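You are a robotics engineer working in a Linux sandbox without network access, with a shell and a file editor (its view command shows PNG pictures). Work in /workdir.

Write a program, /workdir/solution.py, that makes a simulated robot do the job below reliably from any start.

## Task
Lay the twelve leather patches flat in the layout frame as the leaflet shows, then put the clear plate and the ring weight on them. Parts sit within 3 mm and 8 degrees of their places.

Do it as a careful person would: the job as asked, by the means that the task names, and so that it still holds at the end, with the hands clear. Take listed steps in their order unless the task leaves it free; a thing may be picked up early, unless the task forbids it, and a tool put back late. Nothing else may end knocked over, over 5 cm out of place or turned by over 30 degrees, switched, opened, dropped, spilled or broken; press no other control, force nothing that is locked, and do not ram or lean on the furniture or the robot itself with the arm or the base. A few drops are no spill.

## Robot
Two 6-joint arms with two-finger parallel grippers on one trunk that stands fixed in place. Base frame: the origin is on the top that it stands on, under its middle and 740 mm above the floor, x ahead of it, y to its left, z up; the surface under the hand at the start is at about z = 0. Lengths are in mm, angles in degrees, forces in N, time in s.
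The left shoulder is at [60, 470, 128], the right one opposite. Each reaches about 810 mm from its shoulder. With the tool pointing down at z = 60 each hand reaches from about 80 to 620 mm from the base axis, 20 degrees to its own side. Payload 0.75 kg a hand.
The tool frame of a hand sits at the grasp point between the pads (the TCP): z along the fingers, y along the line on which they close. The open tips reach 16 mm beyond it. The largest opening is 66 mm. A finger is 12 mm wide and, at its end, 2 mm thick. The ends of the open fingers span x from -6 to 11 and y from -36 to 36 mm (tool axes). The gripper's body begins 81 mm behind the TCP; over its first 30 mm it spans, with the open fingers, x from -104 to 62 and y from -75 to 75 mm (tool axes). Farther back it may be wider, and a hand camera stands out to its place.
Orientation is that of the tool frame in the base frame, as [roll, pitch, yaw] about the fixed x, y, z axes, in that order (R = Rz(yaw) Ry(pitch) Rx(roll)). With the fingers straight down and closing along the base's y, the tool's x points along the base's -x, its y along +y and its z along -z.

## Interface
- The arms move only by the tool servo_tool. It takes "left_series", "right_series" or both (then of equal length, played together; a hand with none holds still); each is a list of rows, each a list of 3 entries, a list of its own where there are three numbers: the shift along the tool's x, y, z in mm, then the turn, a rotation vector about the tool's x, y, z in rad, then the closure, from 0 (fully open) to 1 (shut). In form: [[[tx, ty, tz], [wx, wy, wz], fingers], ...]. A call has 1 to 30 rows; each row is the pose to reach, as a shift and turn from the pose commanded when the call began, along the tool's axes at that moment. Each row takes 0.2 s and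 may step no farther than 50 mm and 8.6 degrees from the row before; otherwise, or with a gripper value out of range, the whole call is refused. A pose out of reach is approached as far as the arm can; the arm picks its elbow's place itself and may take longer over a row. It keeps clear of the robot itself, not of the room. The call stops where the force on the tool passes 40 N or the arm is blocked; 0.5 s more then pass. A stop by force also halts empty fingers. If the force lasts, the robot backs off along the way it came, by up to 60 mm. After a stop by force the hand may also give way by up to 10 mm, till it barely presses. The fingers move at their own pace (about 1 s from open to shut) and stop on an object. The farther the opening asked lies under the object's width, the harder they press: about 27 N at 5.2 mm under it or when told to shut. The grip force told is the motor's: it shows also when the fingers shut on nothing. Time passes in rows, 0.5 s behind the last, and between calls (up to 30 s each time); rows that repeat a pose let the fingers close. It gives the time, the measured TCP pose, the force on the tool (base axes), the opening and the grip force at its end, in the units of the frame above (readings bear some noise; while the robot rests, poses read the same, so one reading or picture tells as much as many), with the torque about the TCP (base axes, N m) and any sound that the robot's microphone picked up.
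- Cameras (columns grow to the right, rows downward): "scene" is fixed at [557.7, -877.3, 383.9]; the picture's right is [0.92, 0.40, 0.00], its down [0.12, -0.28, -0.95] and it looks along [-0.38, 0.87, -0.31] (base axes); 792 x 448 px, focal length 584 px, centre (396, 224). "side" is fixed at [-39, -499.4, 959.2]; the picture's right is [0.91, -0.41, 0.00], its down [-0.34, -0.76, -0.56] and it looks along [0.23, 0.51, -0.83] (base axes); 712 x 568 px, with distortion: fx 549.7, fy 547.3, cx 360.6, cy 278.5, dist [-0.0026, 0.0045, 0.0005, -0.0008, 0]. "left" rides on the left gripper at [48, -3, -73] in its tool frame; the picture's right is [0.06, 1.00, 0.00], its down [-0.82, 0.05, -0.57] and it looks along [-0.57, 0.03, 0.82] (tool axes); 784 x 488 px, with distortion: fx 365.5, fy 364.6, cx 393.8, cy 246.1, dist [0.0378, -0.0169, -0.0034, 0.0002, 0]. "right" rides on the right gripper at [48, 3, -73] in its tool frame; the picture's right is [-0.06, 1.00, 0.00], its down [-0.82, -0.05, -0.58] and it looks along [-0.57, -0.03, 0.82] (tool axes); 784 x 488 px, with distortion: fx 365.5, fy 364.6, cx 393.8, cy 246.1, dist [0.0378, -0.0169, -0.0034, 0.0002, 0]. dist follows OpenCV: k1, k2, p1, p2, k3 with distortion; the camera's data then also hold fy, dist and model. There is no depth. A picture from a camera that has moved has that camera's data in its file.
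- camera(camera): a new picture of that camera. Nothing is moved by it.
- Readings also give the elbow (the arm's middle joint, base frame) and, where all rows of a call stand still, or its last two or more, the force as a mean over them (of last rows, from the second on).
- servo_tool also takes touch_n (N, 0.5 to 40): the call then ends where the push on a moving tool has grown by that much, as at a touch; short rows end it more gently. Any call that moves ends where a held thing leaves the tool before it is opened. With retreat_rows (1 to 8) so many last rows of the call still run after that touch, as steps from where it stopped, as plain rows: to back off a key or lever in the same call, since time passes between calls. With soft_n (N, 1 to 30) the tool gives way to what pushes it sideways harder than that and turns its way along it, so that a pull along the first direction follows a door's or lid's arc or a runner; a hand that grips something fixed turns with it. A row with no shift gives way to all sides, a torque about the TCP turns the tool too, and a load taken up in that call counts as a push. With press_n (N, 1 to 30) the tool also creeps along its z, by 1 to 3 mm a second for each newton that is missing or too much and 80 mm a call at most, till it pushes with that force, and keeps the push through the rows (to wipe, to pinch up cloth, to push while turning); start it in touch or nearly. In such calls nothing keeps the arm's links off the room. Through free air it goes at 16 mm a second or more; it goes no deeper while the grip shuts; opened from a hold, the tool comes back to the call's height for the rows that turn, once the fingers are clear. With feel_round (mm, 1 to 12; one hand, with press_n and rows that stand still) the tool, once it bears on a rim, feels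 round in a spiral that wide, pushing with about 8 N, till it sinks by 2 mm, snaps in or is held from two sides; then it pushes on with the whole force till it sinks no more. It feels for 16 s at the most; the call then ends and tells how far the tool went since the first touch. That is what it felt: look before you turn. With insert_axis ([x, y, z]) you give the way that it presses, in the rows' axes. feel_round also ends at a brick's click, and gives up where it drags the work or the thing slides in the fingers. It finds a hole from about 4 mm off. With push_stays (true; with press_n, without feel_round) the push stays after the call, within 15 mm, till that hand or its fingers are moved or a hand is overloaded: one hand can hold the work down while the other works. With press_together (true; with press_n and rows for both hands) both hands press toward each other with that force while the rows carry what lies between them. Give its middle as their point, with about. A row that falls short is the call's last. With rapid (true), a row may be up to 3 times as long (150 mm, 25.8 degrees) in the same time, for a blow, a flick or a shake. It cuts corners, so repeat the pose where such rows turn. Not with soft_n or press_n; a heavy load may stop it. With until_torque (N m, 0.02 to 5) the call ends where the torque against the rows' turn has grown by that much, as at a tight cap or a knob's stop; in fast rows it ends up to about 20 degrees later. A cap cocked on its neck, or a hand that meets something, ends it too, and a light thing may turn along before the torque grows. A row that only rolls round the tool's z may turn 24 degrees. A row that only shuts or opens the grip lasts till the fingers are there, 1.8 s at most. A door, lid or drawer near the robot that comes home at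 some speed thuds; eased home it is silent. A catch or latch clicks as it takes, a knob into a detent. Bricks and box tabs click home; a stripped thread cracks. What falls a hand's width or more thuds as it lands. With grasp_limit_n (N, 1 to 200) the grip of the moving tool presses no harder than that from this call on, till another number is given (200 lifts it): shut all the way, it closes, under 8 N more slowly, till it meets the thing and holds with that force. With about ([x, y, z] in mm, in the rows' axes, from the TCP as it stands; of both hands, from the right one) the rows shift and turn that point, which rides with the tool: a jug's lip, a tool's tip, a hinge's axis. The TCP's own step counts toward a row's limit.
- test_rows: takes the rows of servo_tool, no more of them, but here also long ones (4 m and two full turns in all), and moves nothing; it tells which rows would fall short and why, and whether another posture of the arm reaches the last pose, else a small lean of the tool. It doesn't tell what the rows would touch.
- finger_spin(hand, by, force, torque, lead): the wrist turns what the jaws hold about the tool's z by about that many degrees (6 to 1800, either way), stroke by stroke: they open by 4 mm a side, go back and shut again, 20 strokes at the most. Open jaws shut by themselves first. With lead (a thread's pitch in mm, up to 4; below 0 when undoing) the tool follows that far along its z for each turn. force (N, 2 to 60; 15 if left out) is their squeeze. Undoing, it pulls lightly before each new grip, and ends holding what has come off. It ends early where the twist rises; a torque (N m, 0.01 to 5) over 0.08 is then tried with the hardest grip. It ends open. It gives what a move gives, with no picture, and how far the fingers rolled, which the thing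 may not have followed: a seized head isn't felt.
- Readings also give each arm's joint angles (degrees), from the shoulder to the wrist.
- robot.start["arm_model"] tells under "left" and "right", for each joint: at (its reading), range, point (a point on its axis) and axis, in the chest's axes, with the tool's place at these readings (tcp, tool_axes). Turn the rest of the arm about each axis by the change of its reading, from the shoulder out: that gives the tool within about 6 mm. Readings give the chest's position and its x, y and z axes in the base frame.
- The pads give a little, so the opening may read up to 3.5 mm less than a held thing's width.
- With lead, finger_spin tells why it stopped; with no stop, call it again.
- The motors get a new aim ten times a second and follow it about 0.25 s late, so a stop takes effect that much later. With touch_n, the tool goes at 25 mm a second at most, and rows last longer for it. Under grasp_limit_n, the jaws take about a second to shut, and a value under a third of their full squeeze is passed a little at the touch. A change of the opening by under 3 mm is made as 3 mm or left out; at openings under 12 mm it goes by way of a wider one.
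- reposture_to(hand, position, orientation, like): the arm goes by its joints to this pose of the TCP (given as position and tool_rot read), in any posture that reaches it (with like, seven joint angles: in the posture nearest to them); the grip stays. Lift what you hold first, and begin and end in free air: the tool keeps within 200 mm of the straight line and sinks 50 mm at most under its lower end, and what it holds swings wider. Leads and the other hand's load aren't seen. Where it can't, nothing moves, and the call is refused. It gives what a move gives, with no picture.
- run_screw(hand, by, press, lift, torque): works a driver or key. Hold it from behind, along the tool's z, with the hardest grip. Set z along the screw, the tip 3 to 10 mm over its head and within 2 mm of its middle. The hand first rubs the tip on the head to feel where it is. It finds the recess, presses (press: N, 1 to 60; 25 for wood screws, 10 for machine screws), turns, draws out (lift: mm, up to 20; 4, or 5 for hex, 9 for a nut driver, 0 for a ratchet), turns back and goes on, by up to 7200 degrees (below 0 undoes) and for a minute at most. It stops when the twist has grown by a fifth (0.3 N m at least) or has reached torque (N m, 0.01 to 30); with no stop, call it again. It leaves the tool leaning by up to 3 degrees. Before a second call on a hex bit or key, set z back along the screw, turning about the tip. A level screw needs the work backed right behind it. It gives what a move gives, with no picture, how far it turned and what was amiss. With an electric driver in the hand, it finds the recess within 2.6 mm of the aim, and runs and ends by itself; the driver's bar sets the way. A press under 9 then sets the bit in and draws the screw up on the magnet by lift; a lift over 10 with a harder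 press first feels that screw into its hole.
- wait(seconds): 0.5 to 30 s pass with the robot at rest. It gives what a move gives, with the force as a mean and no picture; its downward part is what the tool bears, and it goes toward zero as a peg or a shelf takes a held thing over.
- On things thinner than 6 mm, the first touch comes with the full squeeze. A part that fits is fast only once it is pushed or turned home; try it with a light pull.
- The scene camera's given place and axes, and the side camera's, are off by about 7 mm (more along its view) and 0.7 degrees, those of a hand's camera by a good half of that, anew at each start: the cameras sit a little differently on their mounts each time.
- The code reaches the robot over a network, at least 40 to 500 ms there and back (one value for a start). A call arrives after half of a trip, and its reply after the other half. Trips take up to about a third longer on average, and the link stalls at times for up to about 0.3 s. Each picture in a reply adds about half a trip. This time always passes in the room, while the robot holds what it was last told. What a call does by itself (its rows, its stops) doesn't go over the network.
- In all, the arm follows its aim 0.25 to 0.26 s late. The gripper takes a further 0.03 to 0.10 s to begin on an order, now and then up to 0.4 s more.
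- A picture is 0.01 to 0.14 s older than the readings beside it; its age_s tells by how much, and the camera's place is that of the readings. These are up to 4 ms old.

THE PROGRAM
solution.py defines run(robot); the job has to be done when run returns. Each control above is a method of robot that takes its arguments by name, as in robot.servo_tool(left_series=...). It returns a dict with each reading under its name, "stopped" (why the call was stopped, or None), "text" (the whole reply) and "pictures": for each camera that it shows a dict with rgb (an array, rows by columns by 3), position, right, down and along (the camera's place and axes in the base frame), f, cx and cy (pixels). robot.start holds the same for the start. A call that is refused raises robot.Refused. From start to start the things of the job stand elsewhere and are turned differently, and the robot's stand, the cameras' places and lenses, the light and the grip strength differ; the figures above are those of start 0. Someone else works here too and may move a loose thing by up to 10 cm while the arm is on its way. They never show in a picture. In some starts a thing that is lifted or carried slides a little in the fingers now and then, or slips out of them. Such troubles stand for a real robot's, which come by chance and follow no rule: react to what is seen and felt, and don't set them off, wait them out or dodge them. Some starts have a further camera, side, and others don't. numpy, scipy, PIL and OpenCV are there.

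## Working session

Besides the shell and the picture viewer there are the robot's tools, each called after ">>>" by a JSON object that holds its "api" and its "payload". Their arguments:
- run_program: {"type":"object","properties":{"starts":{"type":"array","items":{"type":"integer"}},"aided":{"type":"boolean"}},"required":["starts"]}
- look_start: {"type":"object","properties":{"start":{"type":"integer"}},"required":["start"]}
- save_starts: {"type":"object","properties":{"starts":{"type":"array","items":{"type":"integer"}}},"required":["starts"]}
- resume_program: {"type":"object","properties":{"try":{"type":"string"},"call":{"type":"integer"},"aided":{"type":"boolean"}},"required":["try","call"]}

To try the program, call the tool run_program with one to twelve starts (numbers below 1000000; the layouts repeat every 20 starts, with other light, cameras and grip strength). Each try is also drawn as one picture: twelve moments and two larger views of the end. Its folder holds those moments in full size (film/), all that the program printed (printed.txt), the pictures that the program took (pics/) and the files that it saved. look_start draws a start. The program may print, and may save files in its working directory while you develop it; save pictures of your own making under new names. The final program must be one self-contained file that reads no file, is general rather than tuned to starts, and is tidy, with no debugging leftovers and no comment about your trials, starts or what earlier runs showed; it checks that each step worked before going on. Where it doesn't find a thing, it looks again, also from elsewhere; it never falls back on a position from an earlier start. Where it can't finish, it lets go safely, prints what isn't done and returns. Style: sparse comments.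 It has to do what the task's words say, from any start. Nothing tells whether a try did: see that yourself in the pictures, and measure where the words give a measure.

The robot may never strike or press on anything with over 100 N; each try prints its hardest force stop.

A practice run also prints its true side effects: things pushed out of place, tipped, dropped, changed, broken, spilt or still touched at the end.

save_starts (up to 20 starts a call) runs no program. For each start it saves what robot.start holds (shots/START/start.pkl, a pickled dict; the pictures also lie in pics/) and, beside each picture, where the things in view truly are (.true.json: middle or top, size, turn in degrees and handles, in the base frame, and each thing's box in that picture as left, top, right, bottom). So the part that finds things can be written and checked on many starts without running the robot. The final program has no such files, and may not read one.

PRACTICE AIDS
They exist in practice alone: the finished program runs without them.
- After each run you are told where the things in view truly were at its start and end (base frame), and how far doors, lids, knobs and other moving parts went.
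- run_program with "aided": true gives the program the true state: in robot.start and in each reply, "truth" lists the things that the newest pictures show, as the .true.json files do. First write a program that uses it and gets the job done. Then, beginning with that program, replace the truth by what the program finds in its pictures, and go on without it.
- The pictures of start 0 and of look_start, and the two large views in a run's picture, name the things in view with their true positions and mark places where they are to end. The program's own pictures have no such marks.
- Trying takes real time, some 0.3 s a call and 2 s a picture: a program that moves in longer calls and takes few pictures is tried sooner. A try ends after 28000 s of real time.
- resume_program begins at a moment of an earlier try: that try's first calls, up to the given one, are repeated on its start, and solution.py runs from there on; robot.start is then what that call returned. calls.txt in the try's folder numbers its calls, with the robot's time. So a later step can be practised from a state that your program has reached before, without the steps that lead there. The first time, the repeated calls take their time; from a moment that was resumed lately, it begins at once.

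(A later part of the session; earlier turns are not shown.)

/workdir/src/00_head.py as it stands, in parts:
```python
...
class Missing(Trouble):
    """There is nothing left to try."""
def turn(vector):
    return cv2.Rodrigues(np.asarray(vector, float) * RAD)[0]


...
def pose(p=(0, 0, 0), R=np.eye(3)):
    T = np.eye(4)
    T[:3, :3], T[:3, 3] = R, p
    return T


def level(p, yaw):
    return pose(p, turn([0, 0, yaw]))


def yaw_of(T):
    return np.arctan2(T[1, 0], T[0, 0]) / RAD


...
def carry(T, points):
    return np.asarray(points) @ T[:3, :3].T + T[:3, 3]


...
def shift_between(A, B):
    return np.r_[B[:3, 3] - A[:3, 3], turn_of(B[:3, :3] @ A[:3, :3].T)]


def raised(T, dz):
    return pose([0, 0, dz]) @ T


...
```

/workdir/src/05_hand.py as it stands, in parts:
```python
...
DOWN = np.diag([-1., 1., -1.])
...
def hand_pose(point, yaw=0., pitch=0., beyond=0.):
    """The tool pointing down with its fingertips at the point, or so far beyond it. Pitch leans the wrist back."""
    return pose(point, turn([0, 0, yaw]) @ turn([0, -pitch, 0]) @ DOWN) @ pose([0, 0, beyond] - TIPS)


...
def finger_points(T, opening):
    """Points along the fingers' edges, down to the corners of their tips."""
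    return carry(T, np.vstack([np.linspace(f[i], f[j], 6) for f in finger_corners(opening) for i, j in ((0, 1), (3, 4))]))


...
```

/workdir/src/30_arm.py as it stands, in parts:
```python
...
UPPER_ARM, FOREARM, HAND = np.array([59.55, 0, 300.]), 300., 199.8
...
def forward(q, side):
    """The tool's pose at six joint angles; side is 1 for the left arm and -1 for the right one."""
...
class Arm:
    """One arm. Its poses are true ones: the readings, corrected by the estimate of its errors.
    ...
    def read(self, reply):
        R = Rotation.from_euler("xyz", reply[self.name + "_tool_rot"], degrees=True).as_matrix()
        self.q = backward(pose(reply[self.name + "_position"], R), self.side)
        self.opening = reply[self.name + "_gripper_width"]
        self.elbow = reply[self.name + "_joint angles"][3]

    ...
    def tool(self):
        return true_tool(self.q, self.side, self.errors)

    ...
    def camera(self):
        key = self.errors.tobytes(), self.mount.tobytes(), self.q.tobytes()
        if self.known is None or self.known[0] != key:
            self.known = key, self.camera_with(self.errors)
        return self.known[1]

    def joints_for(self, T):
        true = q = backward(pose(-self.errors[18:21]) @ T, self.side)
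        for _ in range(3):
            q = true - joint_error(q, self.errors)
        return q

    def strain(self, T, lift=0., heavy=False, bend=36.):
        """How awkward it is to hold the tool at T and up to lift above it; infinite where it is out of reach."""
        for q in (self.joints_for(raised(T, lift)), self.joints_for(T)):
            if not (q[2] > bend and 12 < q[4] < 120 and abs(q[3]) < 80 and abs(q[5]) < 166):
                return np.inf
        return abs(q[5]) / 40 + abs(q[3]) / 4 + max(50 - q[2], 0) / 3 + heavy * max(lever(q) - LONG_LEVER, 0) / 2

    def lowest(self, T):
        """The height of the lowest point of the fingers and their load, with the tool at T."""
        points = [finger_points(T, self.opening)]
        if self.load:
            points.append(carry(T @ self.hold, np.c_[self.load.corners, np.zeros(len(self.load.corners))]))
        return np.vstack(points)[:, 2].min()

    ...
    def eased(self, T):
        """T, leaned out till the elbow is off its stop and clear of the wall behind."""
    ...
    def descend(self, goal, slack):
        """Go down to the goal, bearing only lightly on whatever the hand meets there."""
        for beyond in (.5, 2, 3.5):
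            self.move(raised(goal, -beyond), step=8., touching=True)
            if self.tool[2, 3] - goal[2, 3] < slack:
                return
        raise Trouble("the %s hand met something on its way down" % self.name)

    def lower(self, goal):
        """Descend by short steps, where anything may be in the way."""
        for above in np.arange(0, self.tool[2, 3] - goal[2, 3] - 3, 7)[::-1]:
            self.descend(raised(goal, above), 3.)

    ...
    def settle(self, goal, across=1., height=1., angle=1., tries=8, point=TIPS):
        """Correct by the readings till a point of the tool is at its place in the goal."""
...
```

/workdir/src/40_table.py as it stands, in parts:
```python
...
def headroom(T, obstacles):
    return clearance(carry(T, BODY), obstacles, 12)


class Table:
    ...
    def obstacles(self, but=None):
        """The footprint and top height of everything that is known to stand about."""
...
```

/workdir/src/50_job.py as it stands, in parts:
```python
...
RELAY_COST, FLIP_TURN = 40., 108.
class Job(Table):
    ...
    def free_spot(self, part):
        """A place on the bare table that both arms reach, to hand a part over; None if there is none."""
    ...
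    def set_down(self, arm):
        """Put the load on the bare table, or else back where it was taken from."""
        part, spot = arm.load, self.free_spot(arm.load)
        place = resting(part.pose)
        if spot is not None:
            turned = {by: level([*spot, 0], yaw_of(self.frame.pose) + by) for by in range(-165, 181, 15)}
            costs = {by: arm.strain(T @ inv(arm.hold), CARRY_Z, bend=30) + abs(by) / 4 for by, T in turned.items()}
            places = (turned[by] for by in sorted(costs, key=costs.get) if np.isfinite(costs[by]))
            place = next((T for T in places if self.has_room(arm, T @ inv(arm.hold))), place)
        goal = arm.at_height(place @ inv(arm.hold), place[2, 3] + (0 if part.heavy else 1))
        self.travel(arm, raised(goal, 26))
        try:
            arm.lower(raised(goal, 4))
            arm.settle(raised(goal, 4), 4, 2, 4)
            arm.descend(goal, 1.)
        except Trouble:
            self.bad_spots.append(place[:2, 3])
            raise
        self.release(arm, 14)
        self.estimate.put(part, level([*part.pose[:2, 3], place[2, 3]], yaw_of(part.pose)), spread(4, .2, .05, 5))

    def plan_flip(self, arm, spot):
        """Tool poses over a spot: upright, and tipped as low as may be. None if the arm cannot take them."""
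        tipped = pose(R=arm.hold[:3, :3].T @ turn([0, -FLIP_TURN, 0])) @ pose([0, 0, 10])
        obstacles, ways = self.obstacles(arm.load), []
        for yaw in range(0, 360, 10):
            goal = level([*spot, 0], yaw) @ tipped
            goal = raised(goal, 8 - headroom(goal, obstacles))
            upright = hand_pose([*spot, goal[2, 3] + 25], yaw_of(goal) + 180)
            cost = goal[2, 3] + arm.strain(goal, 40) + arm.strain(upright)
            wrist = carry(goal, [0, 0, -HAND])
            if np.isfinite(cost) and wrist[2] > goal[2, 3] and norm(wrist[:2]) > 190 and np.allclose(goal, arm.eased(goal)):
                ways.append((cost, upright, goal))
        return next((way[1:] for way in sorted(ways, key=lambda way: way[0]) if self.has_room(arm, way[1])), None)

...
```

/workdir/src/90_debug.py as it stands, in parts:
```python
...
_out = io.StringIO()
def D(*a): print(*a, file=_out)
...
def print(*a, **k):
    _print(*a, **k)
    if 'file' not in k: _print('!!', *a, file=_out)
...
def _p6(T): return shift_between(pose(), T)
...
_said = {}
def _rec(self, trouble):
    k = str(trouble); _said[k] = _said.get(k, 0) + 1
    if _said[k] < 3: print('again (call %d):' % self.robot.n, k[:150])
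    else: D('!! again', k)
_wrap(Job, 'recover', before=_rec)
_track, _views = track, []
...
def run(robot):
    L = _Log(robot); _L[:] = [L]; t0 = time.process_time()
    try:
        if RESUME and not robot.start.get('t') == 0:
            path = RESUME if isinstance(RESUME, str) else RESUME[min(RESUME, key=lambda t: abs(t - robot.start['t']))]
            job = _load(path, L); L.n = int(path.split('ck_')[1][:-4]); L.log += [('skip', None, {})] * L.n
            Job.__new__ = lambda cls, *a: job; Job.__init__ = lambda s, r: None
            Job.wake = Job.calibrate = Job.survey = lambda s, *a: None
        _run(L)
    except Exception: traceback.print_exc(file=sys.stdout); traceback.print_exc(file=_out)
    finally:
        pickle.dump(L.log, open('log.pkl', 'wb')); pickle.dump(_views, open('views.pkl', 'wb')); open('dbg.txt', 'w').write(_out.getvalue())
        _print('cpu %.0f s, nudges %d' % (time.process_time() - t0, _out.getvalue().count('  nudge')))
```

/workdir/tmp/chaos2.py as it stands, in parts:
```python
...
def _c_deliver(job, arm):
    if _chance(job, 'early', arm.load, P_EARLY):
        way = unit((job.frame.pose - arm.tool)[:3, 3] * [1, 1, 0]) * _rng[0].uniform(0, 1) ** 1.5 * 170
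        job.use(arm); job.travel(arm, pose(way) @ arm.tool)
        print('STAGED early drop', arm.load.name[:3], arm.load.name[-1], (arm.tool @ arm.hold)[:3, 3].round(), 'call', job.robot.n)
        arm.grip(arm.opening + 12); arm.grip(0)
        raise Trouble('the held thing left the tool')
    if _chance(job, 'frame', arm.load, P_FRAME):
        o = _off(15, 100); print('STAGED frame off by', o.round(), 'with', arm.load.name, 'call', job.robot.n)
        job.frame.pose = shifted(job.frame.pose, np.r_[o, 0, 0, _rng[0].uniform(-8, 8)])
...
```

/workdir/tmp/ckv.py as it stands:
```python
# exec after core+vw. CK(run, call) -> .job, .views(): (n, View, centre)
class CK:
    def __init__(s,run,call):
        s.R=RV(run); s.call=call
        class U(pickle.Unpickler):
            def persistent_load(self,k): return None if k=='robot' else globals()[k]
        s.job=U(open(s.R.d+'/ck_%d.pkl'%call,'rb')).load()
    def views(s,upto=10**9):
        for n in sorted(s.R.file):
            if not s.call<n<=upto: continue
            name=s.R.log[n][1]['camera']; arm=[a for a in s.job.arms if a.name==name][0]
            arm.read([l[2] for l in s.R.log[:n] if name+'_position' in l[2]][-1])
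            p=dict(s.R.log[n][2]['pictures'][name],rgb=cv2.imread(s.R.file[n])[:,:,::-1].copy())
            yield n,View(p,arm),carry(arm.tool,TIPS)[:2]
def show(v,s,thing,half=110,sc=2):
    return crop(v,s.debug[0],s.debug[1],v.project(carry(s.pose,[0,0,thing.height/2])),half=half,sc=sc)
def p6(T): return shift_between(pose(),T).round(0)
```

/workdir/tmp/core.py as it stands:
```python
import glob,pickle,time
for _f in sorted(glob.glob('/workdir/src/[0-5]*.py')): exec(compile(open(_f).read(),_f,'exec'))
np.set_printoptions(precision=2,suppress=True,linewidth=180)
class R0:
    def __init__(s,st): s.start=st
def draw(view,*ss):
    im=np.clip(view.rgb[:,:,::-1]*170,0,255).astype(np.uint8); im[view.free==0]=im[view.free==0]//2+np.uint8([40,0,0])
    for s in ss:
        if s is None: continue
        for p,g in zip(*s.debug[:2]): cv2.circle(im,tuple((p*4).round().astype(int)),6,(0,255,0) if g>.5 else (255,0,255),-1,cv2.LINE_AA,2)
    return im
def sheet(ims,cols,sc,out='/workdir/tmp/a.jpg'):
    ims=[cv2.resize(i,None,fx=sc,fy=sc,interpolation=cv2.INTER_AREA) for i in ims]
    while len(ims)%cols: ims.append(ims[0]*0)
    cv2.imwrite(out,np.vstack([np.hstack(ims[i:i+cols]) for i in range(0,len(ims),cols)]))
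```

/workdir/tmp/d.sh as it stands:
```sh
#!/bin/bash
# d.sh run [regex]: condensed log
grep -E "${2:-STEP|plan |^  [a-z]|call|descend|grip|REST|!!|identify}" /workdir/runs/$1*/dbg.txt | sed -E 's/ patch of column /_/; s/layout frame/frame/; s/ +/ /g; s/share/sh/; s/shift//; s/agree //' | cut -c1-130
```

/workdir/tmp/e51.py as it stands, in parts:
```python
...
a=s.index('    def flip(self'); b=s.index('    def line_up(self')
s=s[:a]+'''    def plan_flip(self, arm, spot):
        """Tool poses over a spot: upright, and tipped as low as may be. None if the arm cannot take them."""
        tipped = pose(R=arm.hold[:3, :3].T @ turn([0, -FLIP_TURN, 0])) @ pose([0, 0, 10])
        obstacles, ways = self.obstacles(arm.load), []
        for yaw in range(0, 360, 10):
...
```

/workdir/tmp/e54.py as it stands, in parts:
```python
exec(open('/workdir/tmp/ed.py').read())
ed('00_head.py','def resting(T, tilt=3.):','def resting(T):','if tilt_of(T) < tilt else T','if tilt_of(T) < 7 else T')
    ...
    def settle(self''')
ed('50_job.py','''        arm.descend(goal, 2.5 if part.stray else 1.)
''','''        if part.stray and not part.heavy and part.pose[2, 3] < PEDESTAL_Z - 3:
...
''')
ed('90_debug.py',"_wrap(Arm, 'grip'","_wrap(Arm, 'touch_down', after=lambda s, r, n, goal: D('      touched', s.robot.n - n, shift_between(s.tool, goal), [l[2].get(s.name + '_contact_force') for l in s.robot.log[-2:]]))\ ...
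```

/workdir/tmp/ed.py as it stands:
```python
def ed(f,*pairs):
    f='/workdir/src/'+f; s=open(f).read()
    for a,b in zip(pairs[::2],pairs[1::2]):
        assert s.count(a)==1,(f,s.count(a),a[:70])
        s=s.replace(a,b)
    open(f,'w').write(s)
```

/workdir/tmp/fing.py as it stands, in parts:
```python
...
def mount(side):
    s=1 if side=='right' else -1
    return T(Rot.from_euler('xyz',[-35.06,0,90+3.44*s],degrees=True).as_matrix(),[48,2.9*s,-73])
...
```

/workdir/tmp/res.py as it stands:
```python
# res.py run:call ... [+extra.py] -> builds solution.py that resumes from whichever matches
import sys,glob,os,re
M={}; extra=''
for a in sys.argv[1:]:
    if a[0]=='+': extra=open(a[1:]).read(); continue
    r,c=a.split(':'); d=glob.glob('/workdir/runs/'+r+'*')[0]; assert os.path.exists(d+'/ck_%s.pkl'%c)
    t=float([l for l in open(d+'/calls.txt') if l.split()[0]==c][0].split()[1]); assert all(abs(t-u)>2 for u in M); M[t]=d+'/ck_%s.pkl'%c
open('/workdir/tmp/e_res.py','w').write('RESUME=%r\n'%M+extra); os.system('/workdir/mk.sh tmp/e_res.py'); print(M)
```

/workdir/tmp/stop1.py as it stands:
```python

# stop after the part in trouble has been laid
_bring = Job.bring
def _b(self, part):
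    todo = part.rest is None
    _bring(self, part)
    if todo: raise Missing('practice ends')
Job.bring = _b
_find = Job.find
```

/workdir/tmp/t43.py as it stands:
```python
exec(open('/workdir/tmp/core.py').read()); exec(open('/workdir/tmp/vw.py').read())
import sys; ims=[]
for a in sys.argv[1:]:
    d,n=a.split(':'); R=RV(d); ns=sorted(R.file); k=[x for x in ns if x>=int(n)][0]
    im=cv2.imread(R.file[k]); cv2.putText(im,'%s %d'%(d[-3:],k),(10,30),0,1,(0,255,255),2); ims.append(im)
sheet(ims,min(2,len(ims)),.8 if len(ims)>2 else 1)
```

```bash
cd /workdir && cat > tmp/t53.py <<'E'
exec(open('/workdir/tmp/core.py').read()); exec(open('/workdir/tmp/vw.py').read()); exec(open('/workdir/tmp/ckv.py').read())
job=CK('052_start156',188).job; a=job.arms[1]
print('tool',shift_between(pose(R=DOWN),a.tool),'read',forward(a.q,1)[:3,3],'lowest',a.lowest(a.tool),'tips',finger_points(a.tool,a.opening)[:,2].min(),'load',shift_between(pose(),a.tool@a.hold))
print('hold',shift_between(pose(R=DOWN),a.hold)); print(a.errors); print(job.arms[0].errors); print(a.mount[:3,3], job.arms[0].mount[:3,3])
for r,c in (('045_start156',127),('045_start156',153)):
    job=CK(r,c).job; print(job.arms[1].errors)
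E
python tmp/t53.py; tmp/d.sh 045_start156 "STAGED|again|plan" | head -14
```

```text
tool [ 118.75   55.7    20.43    7.8     5.82 -106.05] read [121.3  52.8  13.5] lowest 4.405060806228512 tips 4.405060806228512 load [121.45  59.89   6.42   0.1   -0.03  -3.81]
hold [   2.68    1.4    14.56    7.43   -5.94 -102.25]
[-0.89 -0.3   0.46  2.83  1.6   3.88  0.37 -0.89  0.16 -0.83  1.09 -1.17  0.14  0.13  0.04  0.26  0.01 -0.04  0.01  0.45 -0.94]
[ 0.02  0.36  0.15 -0.5   2.08 -3.01 -0.22 -0.06 -0.4  -0.35  0.57  0.41  0.02 -0.02 -0.09 -0.1  -0.07 -0.01 -0.01 -0.46  0.43]
[ 44.62  -2.22 -70.43] [ 44.02   4.22 -76.07]
[-0.91 -0.26  0.79  2.85  1.49  3.88  0.36 -0.74  0.09 -1.    0.73 -1.04  0.16  0.13  0.03  0.24  0.02 -0.04  0.02  0.45 -0.77]
[-0.9  -0.37  0.58  2.86  1.58  3.88  0.41 -0.85  0.18 -0.92  1.02 -1.17  0.18  0.13  0.06  0.25  0.03 -0.04  0.02  0.42 -0.96]
 plan right cost 6 width 53.8 play 12 tilt 0 yaw 0 at [ 192.27 -239.88 14.16 -0.71 -0.07 8.09]
 plan left cost 6 width 53.8 play 12 tilt 0 yaw 0 at [120.12 62.03 0. 0. 0. -3.36]
 plan left cost 6 width 50.5 play 14 tilt 0 yaw 0 at [186.82 284.5 16.84 -0. -0. -15.79]
!! STAGED early drop gre 1 [198. 254. 54.] call 109
!! again (call 111): the held thing left the tool
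 plan left cost 6 width 50.5 play 14 tilt 0 yaw 0 at [193.29 236.98 16.69 0. -0. -10.75]
!! again (call 122): the grip on the grey_1 is 0 mm wide
 plan left cost 21 width 50.5 play 14 tilt 0 yaw 0 at [193.5 235.98 16.72 -0. 0. -10.74]
!! again (call 134): the grip on the grey_1 is 0 mm wide
 plan left cost 26 width 50.5 play 4 tilt 0 yaw 0 at [194.21 238.02 16.78 -0. 0. -10.28]
!! again (call 151): left arm: stopped in row 6 (left hand): the held thing left the tool; the commanded pose is now the measured 
 plan left cost 39 width 50.7 play 14 tilt 0 yaw 103 at [250.71 212.38 7.39 6.8 -6.89 175.58]
!! again (call 169): left arm: stopped in row 5 (left hand): the held thing left the tool; the commanded pose is now the measured 
 plan left cost 26 width 50.5 play 4 tilt 0 yaw 0 at [250.53 209.27 8.68 0.69 -2.29 176.01]
```

```bash
cd /workdir && cat > tmp/e55.py <<'E'
exec(open('/workdir/tmp/ed.py').read())
ed('50_job.py','''            arm.settle(raised(goal, 4), 4, 2, 4)
            arm.descend(goal, 1.)
''','''            arm.descend(goal, 6.)
''','arm.lower(raised(goal, 4))','arm.lower(raised(goal, 5))')
ed('90_debug.py','''    if _said[k] < 3: print('again (call %d):' % self.robot.n, k[:150])
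    else: D('!! again', k)
''','''    D('!! again (call %d):' % self.robot.n, k[:150])
''',"""'cpu %.0f s, nudges %d' % (time.process_time() - t0, _out.getvalue().count('  nudge'))""",
"""'cpu %.0f s' % (time.process_time() - t0), {k: _out.getvalue().count(k) for k in ('STAGED', 'again', ' nudge', ' flip')}""")
E
python tmp/e55.py; sed -i "s/print('STAGED/D('!! STAGED/" tmp/chaos.py tmp/chaos2.py; sed -n '/def set_down/,/def plan_flip/p' src/50_job.py | tail -14; ./mk.sh tmp/chaos2.py; cp -r src tmp/bak/src_053
```

```text
            places = (turned[by] for by in sorted(costs, key=costs.get) if np.isfinite(costs[by]))
            place = next((T for T in places if self.has_room(arm, T @ inv(arm.hold))), place)
        goal = arm.at_height(place @ inv(arm.hold), place[2, 3] + (0 if part.heavy else 1))
        self.travel(arm, raised(goal, 26))
        try:
            arm.lower(raised(goal, 5))
            arm.descend(goal, 6.)
        except Trouble:
            self.bad_spots.append(place[:2, 3])
            raise
        self.release(arm, 14)
        self.estimate.put(part, level([*part.pose[:2, 3], place[2, 3]], yaw_of(part.pose)), spread(4, .2, .05, 5))

    def plan_flip(self, arm, spot):
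```

>>> {"api": "run_program", "payload": {"starts": [146,148,149,150,151,156], "aided": true}}

```text
start 146: the program ran to its end; ended at 1131 s after 815 calls; force stops 1, the hardest at 48 N; side effects: none; picture: runs/053_start146/film.png
truly, at the start (base frame, mm): layout frame middle [240.0, 54.0, 19.0], turned -95.0 degrees; leather patch middle [188.0, -255.0, 19.0], turned -77.0 degrees; leather patch middle [201.0, 261.0, 19.0], turned -103.0 degrees; leather patch middle [259.0, -251.0, 19.0], turned -80.0 degrees; leather patch middle [281.0, 348.0, 19.0], turned -97.0 degrees; leather patch middle [252.0, -163.0, 19.0], turned -71.0 degrees; leather patch middle [203.0, 436.0, 19.0], turned -100.0 degrees; leather patch middle [270.0, -334.0, 19.0], turned -81.0 degrees; leather patch middle [278.0, 264.0, 19.0], turned -80.0 degrees; leather patch middle [278.0, 435.0, 19.0], turned -105.0 degrees; leather patch middle [181.0, -170.0, 19.0], turned -78.0 degrees; leather patch middle [192.0, -341.0, 19.0], turned -89.0 degrees; leather patch middle [200.0, 352.0, 19.0], turned -81.0 degrees; pressing plate middle [403.0, 346.0, 51.0], turned -91.0 degrees; ring weight middle [342.0, -158.0, 25.0], turned -21.0 degrees; patch board middle [321.0, 348.0, 11.0], turned -91.0 degrees
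truly, at the end (base frame, mm): layout frame middle [240.0, 54.0, 19.0], turned -95.0 degrees; leather patch middle [203.0, 133.0, 18.0], turned -96.0 degrees; leather patch middle [246.0, 131.0, 18.0], turned -95.0 degrees; leather patch middle [290.0, 130.0, 18.0], turned -96.0 degrees; leather patch middle [203.0, 83.0, 18.0], turned -94.0 degrees; leather patch middle [246.0, 80.0, 18.0], turned -95.0 degrees; leather patch middle [289.0, 76.0, 18.0], turned -94.0 degrees; leather patch middle [192.0, 31.0, 18.0], turned -95.0 degrees; leather patch middle [233.0, 28.0, 18.0], turned -95.0 degrees; leather patch middle [94.0, 82.0, 2.0], turned -126.0 degrees; leather patch middle [181.0, -170.0, 19.0], turned -78.0 degrees; leather patch middle [192.0, -341.0, 19.0], turned -89.0 degrees; leather patch middle [218.0, 350.0, 18.0], turned -94.0 degrees; pressing plate middle [403.0, 346.0, 51.0], turned -91.0 degrees; ring weight middle [342.0, -158.0, 25.0], turned -21.0 degrees; patch board middle [321.0, 347.0, 11.0], turned -91.0 degrees
stopped: the black patch of column 3 could not be laid
not done: black patch of column 3, black patch of column 4, grey patch of column 4, red patch of column 4, clear plate, ring weight
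cpu 90 s {'STAGED': 6, 'again': 9, ' nudge': 0, ' flip': 9}

start 148: the program ran to its end; ended at 754 s after 663 calls; force stops 0; side effects: none; picture: runs/053_start148/film.png
truly, at the start (base frame, mm): layout frame middle [291.0, 62.0, 19.0], turned -95.0 degrees; leather patch middle [233.0, -232.0, 19.0], turned -87.0 degrees; leather patch middle [247.0, 263.0, 19.0], turned -102.0 degrees; leather patch middle [303.0, -239.0, 19.0], turned -90.0 degrees; leather patch middle [325.0, 351.0, 19.0], turned -96.0 degrees; leather patch middle [311.0, -152.0, 19.0], turned -81.0 degrees; leather patch middle [245.0, 438.0, 19.0], turned -99.0 degrees; leather patch middle [300.0, -324.0, 19.0], turned -91.0 degrees; leather patch middle [324.0, 267.0, 19.0], turned -79.0 degrees; leather patch middle [320.0, 438.0, 19.0], turned -104.0 degrees; leather patch middle [240.0, -147.0, 19.0], turned -88.0 degrees; leather patch middle [222.0, -317.0, 19.0], turned -99.0 degrees; leather patch middle [244.0, 353.0, 19.0], turned -80.0 degrees; pressing plate middle [447.0, 352.0, 51.0], turned -90.0 degrees; ring weight middle [374.0, -364.0, 25.0], turned -139.0 degrees; patch board middle [347.0, -243.0, 9.0], turned -95.0 degrees
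truly, at the end (base frame, mm): layout frame middle [291.0, 62.0, 19.0], turned -95.0 degrees; leather patch middle [254.0, 142.0, 18.0], turned -96.0 degrees; leather patch middle [297.0, 140.0, 18.0], turned -96.0 degrees; leather patch middle [342.0, 138.0, 18.0], turned -95.0 degrees; leather patch middle [125.0, 60.0, 2.0], turned -95.0 degrees; leather patch middle [311.0, -152.0, 19.0], turned -81.0 degrees; leather patch middle [244.0, 438.0, 19.0], turned -99.0 degrees; leather patch middle [300.0, -324.0, 19.0], turned -91.0 degrees; leather patch middle [324.0, 267.0, 19.0], turned -79.0 degrees; leather patch middle [320.0, 438.0, 19.0], turned -104.0 degrees; leather patch middle [240.0, -147.0, 19.0], turned -88.0 degrees; leather patch middle [222.0, -317.0, 19.0], turned -99.0 degrees; leather patch middle [244.0, 354.0, 19.0], turned -80.0 degrees; pressing plate middle [447.0, 352.0, 51.0], turned -90.0 degrees; ring weight middle [374.0, -364.0, 25.0], turned -139.0 degrees; patch board middle [364.0, 352.0, 11.0], turned -90.0 degrees
stopped: the red patch of column 2 could not be laid
not done: red patch of column 2, black patch of column 2, grey patch of column 2, brown patch of column 3, red patch of column 3, black patch of column 3, black patch of column 4, grey patch of column 4, red patch of column 4, clear plate, ring weight
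cpu 69 s {'STAGED': 1, 'again': 10, ' nudge': 0, ' flip': 8}

start 149: the program ran to its end; ended at 1040 s after 898 calls; force stops 0; side effects: none; picture: runs/053_start149/film.png
truly, at the start (base frame, mm): layout frame middle [336.0, 72.0, 19.0], turned -90.0 degrees; leather patch middle [234.0, -233.0, 19.0], turned -83.0 degrees; leather patch middle [247.0, 263.0, 19.0], turned -102.0 degrees; leather patch middle [304.0, -236.0, 19.0], turned -86.0 degrees; leather patch middle [325.0, 351.0, 19.0], turned -96.0 degrees; leather patch middle [307.0, -148.0, 19.0], turned -77.0 degrees; leather patch middle [245.0, 438.0, 19.0], turned -99.0 degrees; leather patch middle [307.0, -320.0, 19.0], turned -87.0 degrees; leather patch middle [324.0, 267.0, 19.0], turned -79.0 degrees; leather patch middle [320.0, 438.0, 19.0], turned -104.0 degrees; leather patch middle [235.0, -148.0, 19.0], turned -84.0 degrees; leather patch middle [228.0, -319.0, 19.0], turned -95.0 degrees; leather patch middle [244.0, 353.0, 19.0], turned -80.0 degrees; pressing plate middle [447.0, 352.0, 51.0], turned -90.0 degrees; ring weight middle [446.0, -184.0, 25.0], turned 6.0 degrees; patch board middle [365.0, 352.0, 11.0], turned -90.0 degrees
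truly, at the end (base frame, mm): 
stopped: the black patch of column 4 could not be laid
not done: black patch of column 4, grey patch of column 4, red patch of column 4, clear plate, ring weight
cpu 89 s {'STAGED': 7, 'again': 10, ' nudge': 0, ' flip': 10}

start 150: the program ran to its end; ended at 921 s after 787 calls; force stops 1, the hardest at 41 N; side effects: none; picture: runs/053_start150/film.png
truly, at the start (base frame, mm): layout frame middle [339.0, 32.0, 19.0], turned -91.0 degrees; leather patch middle [245.0, -255.0, 19.0], turned -83.0 degrees; leather patch middle [252.0, 273.0, 19.0], turned -101.0 degrees; leather patch middle [316.0, -258.0, 19.0], turned -86.0 degrees; leather patch middle [329.0, 363.0, 19.0], turned -95.0 degrees; leather patch middle [318.0, -170.0, 19.0], turned -77.0 degrees; leather patch middle [247.0, 448.0, 19.0], turned -98.0 degrees; leather patch middle [319.0, -342.0, 19.0], turned -87.0 degrees; leather patch middle [329.0, 279.0, 19.0], turned -78.0 degrees; leather patch middle [323.0, 449.0, 19.0], turned -103.0 degrees; leather patch middle [247.0, -170.0, 19.0], turned -84.0 degrees; leather patch middle [240.0, -341.0, 19.0], turned -95.0 degrees; leather patch middle [248.0, 364.0, 19.0], turned -79.0 degrees; pressing plate middle [451.0, 365.0, 51.0], turned -89.0 degrees; ring weight middle [499.0, -233.0, 25.0], turned -5.0 degrees; patch board middle [361.0, -258.0, 9.0], turned -91.0 degrees
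truly, at the end (base frame, mm): layout frame middle [339.0, 32.0, 19.0], turned -91.0 degrees; leather patch middle [295.0, 109.0, 18.0], turned -92.0 degrees; leather patch middle [339.0, 111.0, 18.0], turned -90.0 degrees; leather patch middle [382.0, 112.0, 18.0], turned -91.0 degrees; leather patch middle [299.0, 59.0, 18.0], turned -91.0 degrees; leather patch middle [343.0, 59.0, 18.0], turned -91.0 degrees; leather patch middle [386.0, 59.0, 18.0], turned -91.0 degrees; leather patch middle [293.0, 6.0, 18.0], turned -91.0 degrees; leather patch middle [333.0, 6.0, 18.0], turned -90.0 degrees; leather patch middle [377.0, 4.0, 18.0], turned -91.0 degrees; leather patch middle [295.0, -47.0, 18.0], turned -90.0 degrees; leather patch middle [340.0, -47.0, 18.0], turned -91.0 degrees; leather patch middle [383.0, -45.0, 18.0], turned -91.0 degrees; pressing plate middle [358.0, 45.0, 59.0], turned -101.0 degrees; ring weight middle [499.0, -232.0, 25.0], turned -5.0 degrees; patch board middle [369.0, 364.0, 11.0], turned -89.0 degrees
stopped: the left hand met something on its way down
not done: clear plate, ring weight
cpu 84 s {'STAGED': 6, 'again': 18, ' nudge': 0, ' flip': 2}

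start 151: the program ran to its end; ended at 827 s after 569 calls; force stops 0; side effects: none; picture: runs/053_start151/film.png
truly, at the start (base frame, mm): layout frame middle [318.0, 66.0, 19.0], turned -94.0 degrees; leather patch middle [233.0, -244.0, 19.0], turned -83.0 degrees; leather patch middle [247.0, 263.0, 19.0], turned -102.0 degrees; leather patch middle [304.0, -246.0, 19.0], turned -86.0 degrees; leather patch middle [325.0, 351.0, 19.0], turned -96.0 degrees; leather patch middle [304.0, -158.0, 19.0], turned -77.0 degrees; leather patch middle [245.0, 438.0, 19.0], turned -99.0 degrees; leather patch middle [307.0, -330.0, 19.0], turned -87.0 degrees; leather patch middle [324.0, 267.0, 19.0], turned -79.0 degrees; leather patch middle [320.0, 438.0, 19.0], turned -104.0 degrees; leather patch middle [233.0, -159.0, 19.0], turned -84.0 degrees; leather patch middle [229.0, -330.0, 19.0], turned -95.0 degrees; leather patch middle [244.0, 353.0, 19.0], turned -80.0 degrees; pressing plate middle [447.0, 352.0, 51.0], turned -90.0 degrees; ring weight middle [438.0, -321.0, 25.0], turned -98.0 degrees; patch board middle [348.0, -246.0, 9.0], turned -91.0 degrees
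truly, at the end (base frame, mm): layout frame middle [318.0, 66.0, 19.0], turned -94.0 degrees; leather patch middle [280.0, 146.0, 18.0], turned -95.0 degrees; leather patch middle [324.0, 146.0, 18.0], turned -95.0 degrees; leather patch middle [367.0, 144.0, 18.0], turned -95.0 degrees; leather patch middle [281.0, 95.0, 18.0], turned -94.0 degrees; leather patch middle [324.0, 91.0, 18.0], turned -94.0 degrees; leather patch middle [367.0, 89.0, 18.0], turned -93.0 degrees; leather patch middle [271.0, 43.0, 18.0], turned -95.0 degrees; leather patch middle [311.0, 40.0, 18.0], turned -95.0 degrees; leather patch middle [354.0, 37.0, 18.0], turned -94.0 degrees; leather patch middle [271.0, -11.0, 18.0], turned -94.0 degrees; leather patch middle [314.0, -13.0, 18.0], turned -94.0 degrees; leather patch middle [358.0, -14.0, 18.0], turned -93.0 degrees; pressing plate middle [318.0, 66.0, 51.0], turned -94.0 degrees; ring weight middle [318.0, 66.0, 42.0], turned -57.0 degrees; patch board middle [365.0, 352.0, 11.0], turned -90.0 degrees
done
cpu 68 s {'STAGED': 6, 'again': 8, ' nudge': 0, ' flip': 0}

start 156: the program ran to its end; ended at 939 s after 826 calls; force stops 0; side effects: none; picture: runs/053_start156/film.png
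truly, at the start (base frame, mm): layout frame middle [285.0, 42.0, 19.0], turned -93.0 degrees; leather patch middle [200.0, -237.0, 19.0], turned -82.0 degrees; leather patch middle [193.0, 282.0, 19.0], turned -106.0 degrees; leather patch middle [271.0, -238.0, 19.0], turned -85.0 degrees; leather patch middle [276.0, 365.0, 19.0], turned -100.0 degrees; leather patch middle [271.0, -151.0, 19.0], turned -76.0 degrees; leather patch middle [202.0, 456.0, 19.0], turned -103.0 degrees; leather patch middle [275.0, -323.0, 19.0], turned -86.0 degrees; leather patch middle [270.0, 281.0, 19.0], turned -83.0 degrees; leather patch middle [277.0, 452.0, 19.0], turned -108.0 degrees; leather patch middle [199.0, -152.0, 19.0], turned -83.0 degrees; leather patch middle [197.0, -323.0, 19.0], turned -94.0 degrees; leather patch middle [196.0, 372.0, 19.0], turned -84.0 degrees; pressing plate middle [398.0, 358.0, 51.0], turned -94.0 degrees; ring weight middle [441.0, -260.0, 25.0], turned -41.0 degrees; patch board middle [315.0, -238.0, 9.0], turned -90.0 degrees
truly, at the end (base frame, mm): layout frame middle [284.0, 36.0, 19.0], turned -93.0 degrees; leather patch middle [244.0, 115.0, 18.0], turned -93.0 degrees; leather patch middle [287.0, 116.0, 18.0], turned -92.0 degrees; leather patch middle [332.0, 114.0, 18.0], turned -92.0 degrees; leather patch middle [244.0, 64.0, 18.0], turned -93.0 degrees; leather patch middle [290.0, 62.0, 18.0], turned -93.0 degrees; leather patch middle [332.0, 60.0, 18.0], turned -92.0 degrees; leather patch middle [237.0, 11.0, 18.0], turned -94.0 degrees; leather patch middle [277.0, 9.0, 18.0], turned -94.0 degrees; leather patch middle [320.0, 7.0, 18.0], turned -94.0 degrees; leather patch middle [236.0, -42.0, 18.0],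 turned -92.0 degrees; leather patch middle [282.0, -43.0, 18.0], turned -92.0 degrees; leather patch middle [324.0, -43.0, 18.0], turned -93.0 degrees; pressing plate middle [285.0, 36.0, 51.0], turned -93.0 degrees; ring weight middle [286.0, 37.0, 42.0], turned -18.0 degrees; patch board middle [317.0, 363.0, 11.0], turned -94.0 degrees
done
cpu 98 s {'STAGED': 9, 'again': 16, ' nudge': 0, ' flip': 0}
```

```bash
cd /workdir; for r in 146 148 149; do echo == $r; tmp/d.sh 053_start$r "plan |^  (flip|set_d)|grip 0|again|STAGED" | sed -E 's/width/w/; s/play/p/; s/!! again \(call//; s/plan //; s/cost //' | cut -c1-92 | awk '/STAGED/{n=0} {a[n++]=$0} END{for(i=0;i<n&&i<26;i++)print a[i]}'; done
```

```text
== 146
!! STAGED early drop bla 3 [274. 348. 56.] call 432
 grip 0 -> 0.0
 434): the held thing left the tool
 left 9 w 43.2 p 14 tilt 0 yaw -4 at [238.49 346.47 14.17 -0.38 2.2 17.59]
 440): the black_3 lies elsewhere than it seemed
 left 9 w 43.2 p 14 tilt 0 yaw -4 at [239.55 346.86 15.56 1.73 15.65 17.24]
 grip 0 -> 42.6
 flip left
 set_down left
 left -121 w 43.2 p 14 tilt 28 yaw -4 at [89.66 79.29 0. 0. 0. -5.69]
 grip 0 -> 42.6
 flip left
 right 42 w 49.4 p 14 tilt 8 yaw 74 at [ 76.62 17.53 1.45 0.21 0.04 -54.56]
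 grip 0 -> 49.5
 flip right
 set_down right
 left -121 w 43.2 p 14 tilt 28 yaw -4 at [ 90.68 81.81 0. 0. 0. -20.58]
 grip 0 -> 42.2
 flip left
 left 58 w 49.4 p 14 tilt 16 yaw 74 at [ 66.47 12.56 1.22 -0.73 -0.22 -72.17]
 grip 0 -> 48.8
 flip left
 set_down left
 left -121 w 43.2 p 14 tilt 28 yaw -4 at [88.96 80.06 0. 0. 0. -5.69]
 grip 0 -> 42.6
 flip left
== 148
!! STAGED early drop red 2 [313. 347. 94.] call 151
 grip 0 -> 0.0
 153): the held thing left the tool
 left 11 w 44.2 p 14 tilt 0 yaw 5 at [345.28 332.8 11.52 1.74 -0.82 -21.17]
 160): the red_2 lies elsewhere than it seemed
 left 11 w 44.2 p 14 tilt 0 yaw 5 at [345.6 332.56 16.43 1.6 -13.49 -20.96]
 grip 0 -> 44.2
 flip left
 set_down left
 left -174 w 46.0 p 14 tilt 35 yaw -90 at [120.59 60.11 0. 0. 0. -4.96]
 grip 0 -> 0.0
 203): the grip on the red_2 is 0 mm wide
 left -174 w 46.0 p 14 tilt 35 yaw 90 at [122.6 90.21 2.13 0.12 0.56 -13.9 ]
 grip 0 -> 44.0
 flip left
 set_down left
 left -119 w 44.2 p 14 tilt 28 yaw 5 at [120.72 58.27 0. 0. 0. -19.7 ]
 grip 0 -> 0.0
 272): the grip on the red_2 is 0 mm wide
 left -174 w 46.0 p 14 tilt 35 yaw 90 at [ 98.91 65.44 2.8 0.21 -0.45 -10.02]
 294): the left arm cannot reach [103. 78. 14.]
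 left -104 w 44.2 p 14 tilt 28 yaw 5 at [99.84 66.38 0.5 -0.22 0.25 -9.89]
 grip 0 -> 0.0
 323): the grip on the red_2 is 0 mm wide
 left -89 w 44.2 p 14 tilt 28 yaw 5 at [73.15 76.7 1.47 0.33 0.21 10.98]
 grip 0 -> 0.0
== 149
!! STAGED drop black_4 at [347. -57. 54.] call 462
 grip 0 -> 0.0
 464): the held thing left the tool
 right 4 w 45.3 p 14 tilt 0 yaw 0 at [328.75 -97.51 9.75 -1.15 4.52 141.31]
 472): the black_4 lies elsewhere than it seemed
 right 45 w 42.6 p 4 tilt 0 yaw -90 at [329.08 -97.89 7.38 -5.26 16.1 140.86]
 grip 0 -> 41.8
 flip right
 set_down right
 right -175 w 42.6 p 14 tilt 35 yaw -90 at [160.02 29.12 0. 0. 0. 14.07]
 grip 0 -> 0.0
 523): the grip on the black_4 is 0 mm wide
 left -175 w 42.6 p 14 tilt 35 yaw 90 at [145.59 55.34 1.71 -0.02 0.15 -7.52]
 grip 0 -> 41.3
 flip left
 set_down left
 left -175 w 42.6 p 14 tilt 35 yaw 90 at [160.02 30.4 0. 0. 0. -0.7 ]
 grip 0 -> 41.8
 flip left
 set_down left
 left -175 w 42.6 p 14 tilt 35 yaw 90 at [159.81 29.63 0. 0. 0. -0.59]
 grip 0 -> 41.3
 flip left
 set_down left
 left -175 w 42.6 p 14 tilt 35 yaw 90 at [159.98 30.37 0. 0. 0. -0.81]
 grip 0 -> 41.5
```

```bash
cd /workdir && for r in 146 149; do grep -B3 -E "^  flip" runs/053_start$r/dbg.txt | grep STEP | tail -4; done; cat > tmp/t54.py <<'E'
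exec(open('/workdir/tmp/core.py').read()); exec(open('/workdir/tmp/vw.py').read()); exec(open('/workdir/tmp/ckv.py').read())
import sys
for a in sys.argv[1:]:
    r,c=a.split(':'); job=CK(r,int(c)).job; arm=[a for a in job.arms if a.load][0]; spot=job.free_spot(arm.load)
    tipped = pose(R=arm.hold[:3, :3].T @ turn([0, -FLIP_TURN, 0])) @ pose([0, 0, 10]); ob=job.obstacles(arm.load)
    print(a,arm.name,spot,'tipped z',tipped[:3,2],'y',tipped[:3,1],'hold',arm.hold[:3,3])
    for yaw in range(0,360,10):
        goal = level([*spot, 0], yaw) @ tipped; goal = raised(goal, 8 - headroom(goal, ob))
        up = hand_pose([*spot, goal[2, 3] + 25], yaw_of(goal) + 180); w=carry(goal, [0, 0, -HAND])
        s=arm.strain(goal,40)
        if np.isfinite(s): print('  ',int(yaw_of(goal)+180),'z %.0f strain %.0f up %.0f wrist'%(goal[2,3],s,arm.strain(up)),w.round(),np.allclose(goal,arm.eased(goal)),arm.joints_for(goal).round())
E
c1=$(grep -B3 -E "^  flip" runs/053_start149/dbg.txt | grep STEP | tail -1 | sed -E 's/.*call ([0-9]+).*/\1/'); python tmp/t54.py 053_start149:$c1
```

```text
STEP black patch of column 3 call 673 t 926.5
STEP black patch of column 3 call 715 t 996.7
STEP black patch of column 3 call 749 t 1037.3
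STEP black patch of column 3 call 803 t 1113.3
STEP black patch of column 4 call 740 t 874.4
STEP black patch of column 4 call 780 t 913.1
STEP black patch of column 4 call 843 t 986.8
STEP black patch of column 4 call 882 t 1025.3
053_start149:882 left [160.  30.] tipped z [-0.    0.95 -0.31] y [-1. -0. -0.] hold [-0.41  0.31 18.36]
   171 z 61 strain 16 up 4 wrist [338.  -1. 122.] True [  60.   55.   61.   50.  117. -129.]
   181 z 61 strain 17 up 3 wrist [341.  30. 122.] True [  58.   50.   71.   53.  109. -129.]
   191 z 61 strain 18 up 3 wrist [338.  61. 122.] True [  56.   45.   81.   58.  100. -130.]
   201 z 63 strain 19 up 3 wrist [330.  92. 124.] True [  55.   40.   90.   63.   92. -131.]
   211 z 63 strain 21 up 3 wrist [316. 120. 124.] True [  54.   36.   99.   70.   84. -133.]
   221 z 63 strain 23 up 2 wrist [298. 146. 124.] True [  54.   32.  107.   78.   77. -135.]
   1 z 43 strain 22 up 3 wrist [-21.  30. 104.] True [101.  41.  95. -74.  87. 139.]
   11 z 43 strain 20 up 3 wrist [-18.  -1. 104.] True [100.  45.  86. -67.  95. 137.]
   21 z 43 strain 19 up 3 wrist [-10. -32. 104.] True [ 98.  49.  77. -62. 103. 136.]
   31 z 43 strain 18 up 4 wrist [  4. -60. 104.] True [ 97.  54.  67. -58. 111. 135.]
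```

```bash
cd /workdir && cat > tmp/e56.py <<'E'
exec(open('/workdir/tmp/ed.py').read())
ed('50_job.py','''            upright = hand_pose([*spot, goal[2, 3] + 25], yaw_of(goal) + 180)
''','''            upright = hand_pose(carry(goal, [0, 0, -110]), yaw_of(goal) + 180)
''')
E
python tmp/e56.py; cat tmp/stop1.py > tmp/fl.py; cat >> tmp/fl.py <<'E'
def _tp(arm, what):
    d = arm.robot.camera(camera=arm.name); tip = arm.tool[:3, 3]
    D('!! FLIP', what, _p6(arm.tool @ pose(R=DOWN)).round(), [(t['centre'], t['tilt'], t['foot_top_z']) for t in d['truth'] if 'leather' in t['name'] and norm(t['centre'][:2] - tip[:2]) < 90])
_g = Arm.grip
def _grip(self, o, **k):
    f = sys._getframe(1).f_code.co_name == 'flip'
    if f: _tp(self, 'before')
    _g(self, o, **k)
    if f: _tp(self, 'after')
Arm.grip = _grip
_st = Job.step; _n = [0]
def _s(self, part):
    _n[0] += 1
    if _n[0] > 12: raise Missing('enough')
    _st(self, part)
Job.step = _s
E
grep -B3 -E "^  flip" runs/053_start146/dbg.txt | grep STEP | sed -n 2p; c=$(grep -B3 -E "^  flip" runs/053_start146/dbg.txt | grep STEP | sed -n 2p | sed -E 's/.*call ([0-9]+).*/\1/'); python tmp/res.py 053_start146:$c 053_start149:882 +tmp/fl.py
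```

```text
STEP black patch of column 3 call 492 t 692.6
{692.6: '/workdir/runs/053_start146/ck_492.pkl', 1025.3: '/workdir/runs/053_start149/ck_882.pkl'}
```

>>> {"api": "resume_program", "payload": {"try": "runs/053_start146", "call": 492, "aided": true}}

```text
start 146: the program ran to its end; ended at 1004 s after 178 calls; force stops 1, the hardest at 48 N; side effects: none; picture: runs/054_start146/film.png
truly, at the start (base frame, mm): layout frame middle [240.0, 54.0, 19.0], turned -95.0 degrees; leather patch middle [188.0, -255.0, 19.0], turned -77.0 degrees; leather patch middle [201.0, 261.0, 19.0], turned -103.0 degrees; leather patch middle [259.0, -251.0, 19.0], turned -80.0 degrees; leather patch middle [281.0, 348.0, 19.0], turned -97.0 degrees; leather patch middle [252.0, -163.0, 19.0], turned -71.0 degrees; leather patch middle [203.0, 436.0, 19.0], turned -100.0 degrees; leather patch middle [270.0, -334.0, 19.0], turned -81.0 degrees; leather patch middle [278.0, 264.0, 19.0], turned -80.0 degrees; leather patch middle [278.0, 435.0, 19.0], turned -105.0 degrees; leather patch middle [181.0, -170.0, 19.0], turned -78.0 degrees; leather patch middle [192.0, -341.0, 19.0], turned -89.0 degrees; leather patch middle [200.0, 352.0, 19.0], turned -81.0 degrees; pressing plate middle [403.0, 346.0, 51.0], turned -91.0 degrees; ring weight middle [342.0, -158.0, 25.0], turned -21.0 degrees; patch board middle [321.0, 348.0, 11.0], turned -91.0 degrees
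truly, at the end (base frame, mm): 
stopped: the black patch of column 3 is not to be found
not done: black patch of column 3, black patch of column 4, grey patch of column 4, red patch of column 4, clear plate, ring weight
cpu 101 s {'STAGED': 0, 'again': 0, ' nudge': 0, ' flip': 0}
```

```bash
cd /workdir && tmp/d.sh 054_start146 "plan |^  (flip|set_d)|FLIP|again|REST" | cut -c1-130; python tmp/t54.py 053_start146:492; n=$(grep -B1 FLIP runs/054_start146/dbg.txt | grep pic | sed -E 's/.*pic ([0-9]+).*/\1/' | head -4); python tmp/t43.py $(for i in $n; do echo 054_start146:$i; done)
```

```text
 set_down left
053_start146:492 left [90. 80.] tipped z [ 0.98 -0.06 -0.18] y [0.06 1.   0.  ] hold [ 3.11  1.08 18.31]
   355 z 55 strain 21 up 3 wrist [-96.  91.  91.] True [113.  38. 105. -71.  95. 142.]
   5 z 55 strain 20 up 3 wrist [-95.  58.  91.] True [111.  42.  97. -65. 102. 140.]
   15 z 55 strain 18 up 3 wrist [-89.  26.  91.] True [109.  45.  89. -60. 108. 139.]
   25 z 55 strain 17 up 3 wrist [-77.  -4.  91.] True [106.  49.  81. -55. 116. 139.]
   165 z 76 strain 17 up 4 wrist [272.  37. 111.] True [  64.   45.   85.   52.  113. -143.]
   175 z 76 strain 18 up 3 wrist [276.  69. 111.] True [  62.   41.   93.   57.  106. -144.]
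   185 z 75 strain 19 up 3 wrist [275. 102. 111.] True [  60.   37.  101.   63.   99. -145.]
   195 z 75 strain 21 up 3 wrist [269. 134. 111.] True [  58.   33.  109.   69.   93. -147.]
   205 z 75 strain 23 up 3 wrist [257. 164. 111.] True [  58.   30.  117.   76.   86. -150.]
   345 z 55 strain 23 up 2 wrist [-92. 123.  91.] True [114.  35. 113. -79.  89. 144.]Traceback (most recent call last):
  File "/workdir/tmp/t43.py", line 6, in <module>
    sheet(ims,min(2,len(ims)),.8 if len(ims)>2 else 1)
    ~~~~~^^^^^^^^^^^^^^^^^^^^^^^^^^^^^^^^^^^^^^^^^^^^^
  File "<string>", line 14, in sheet
ZeroDivisionError: integer modulo by zero
```

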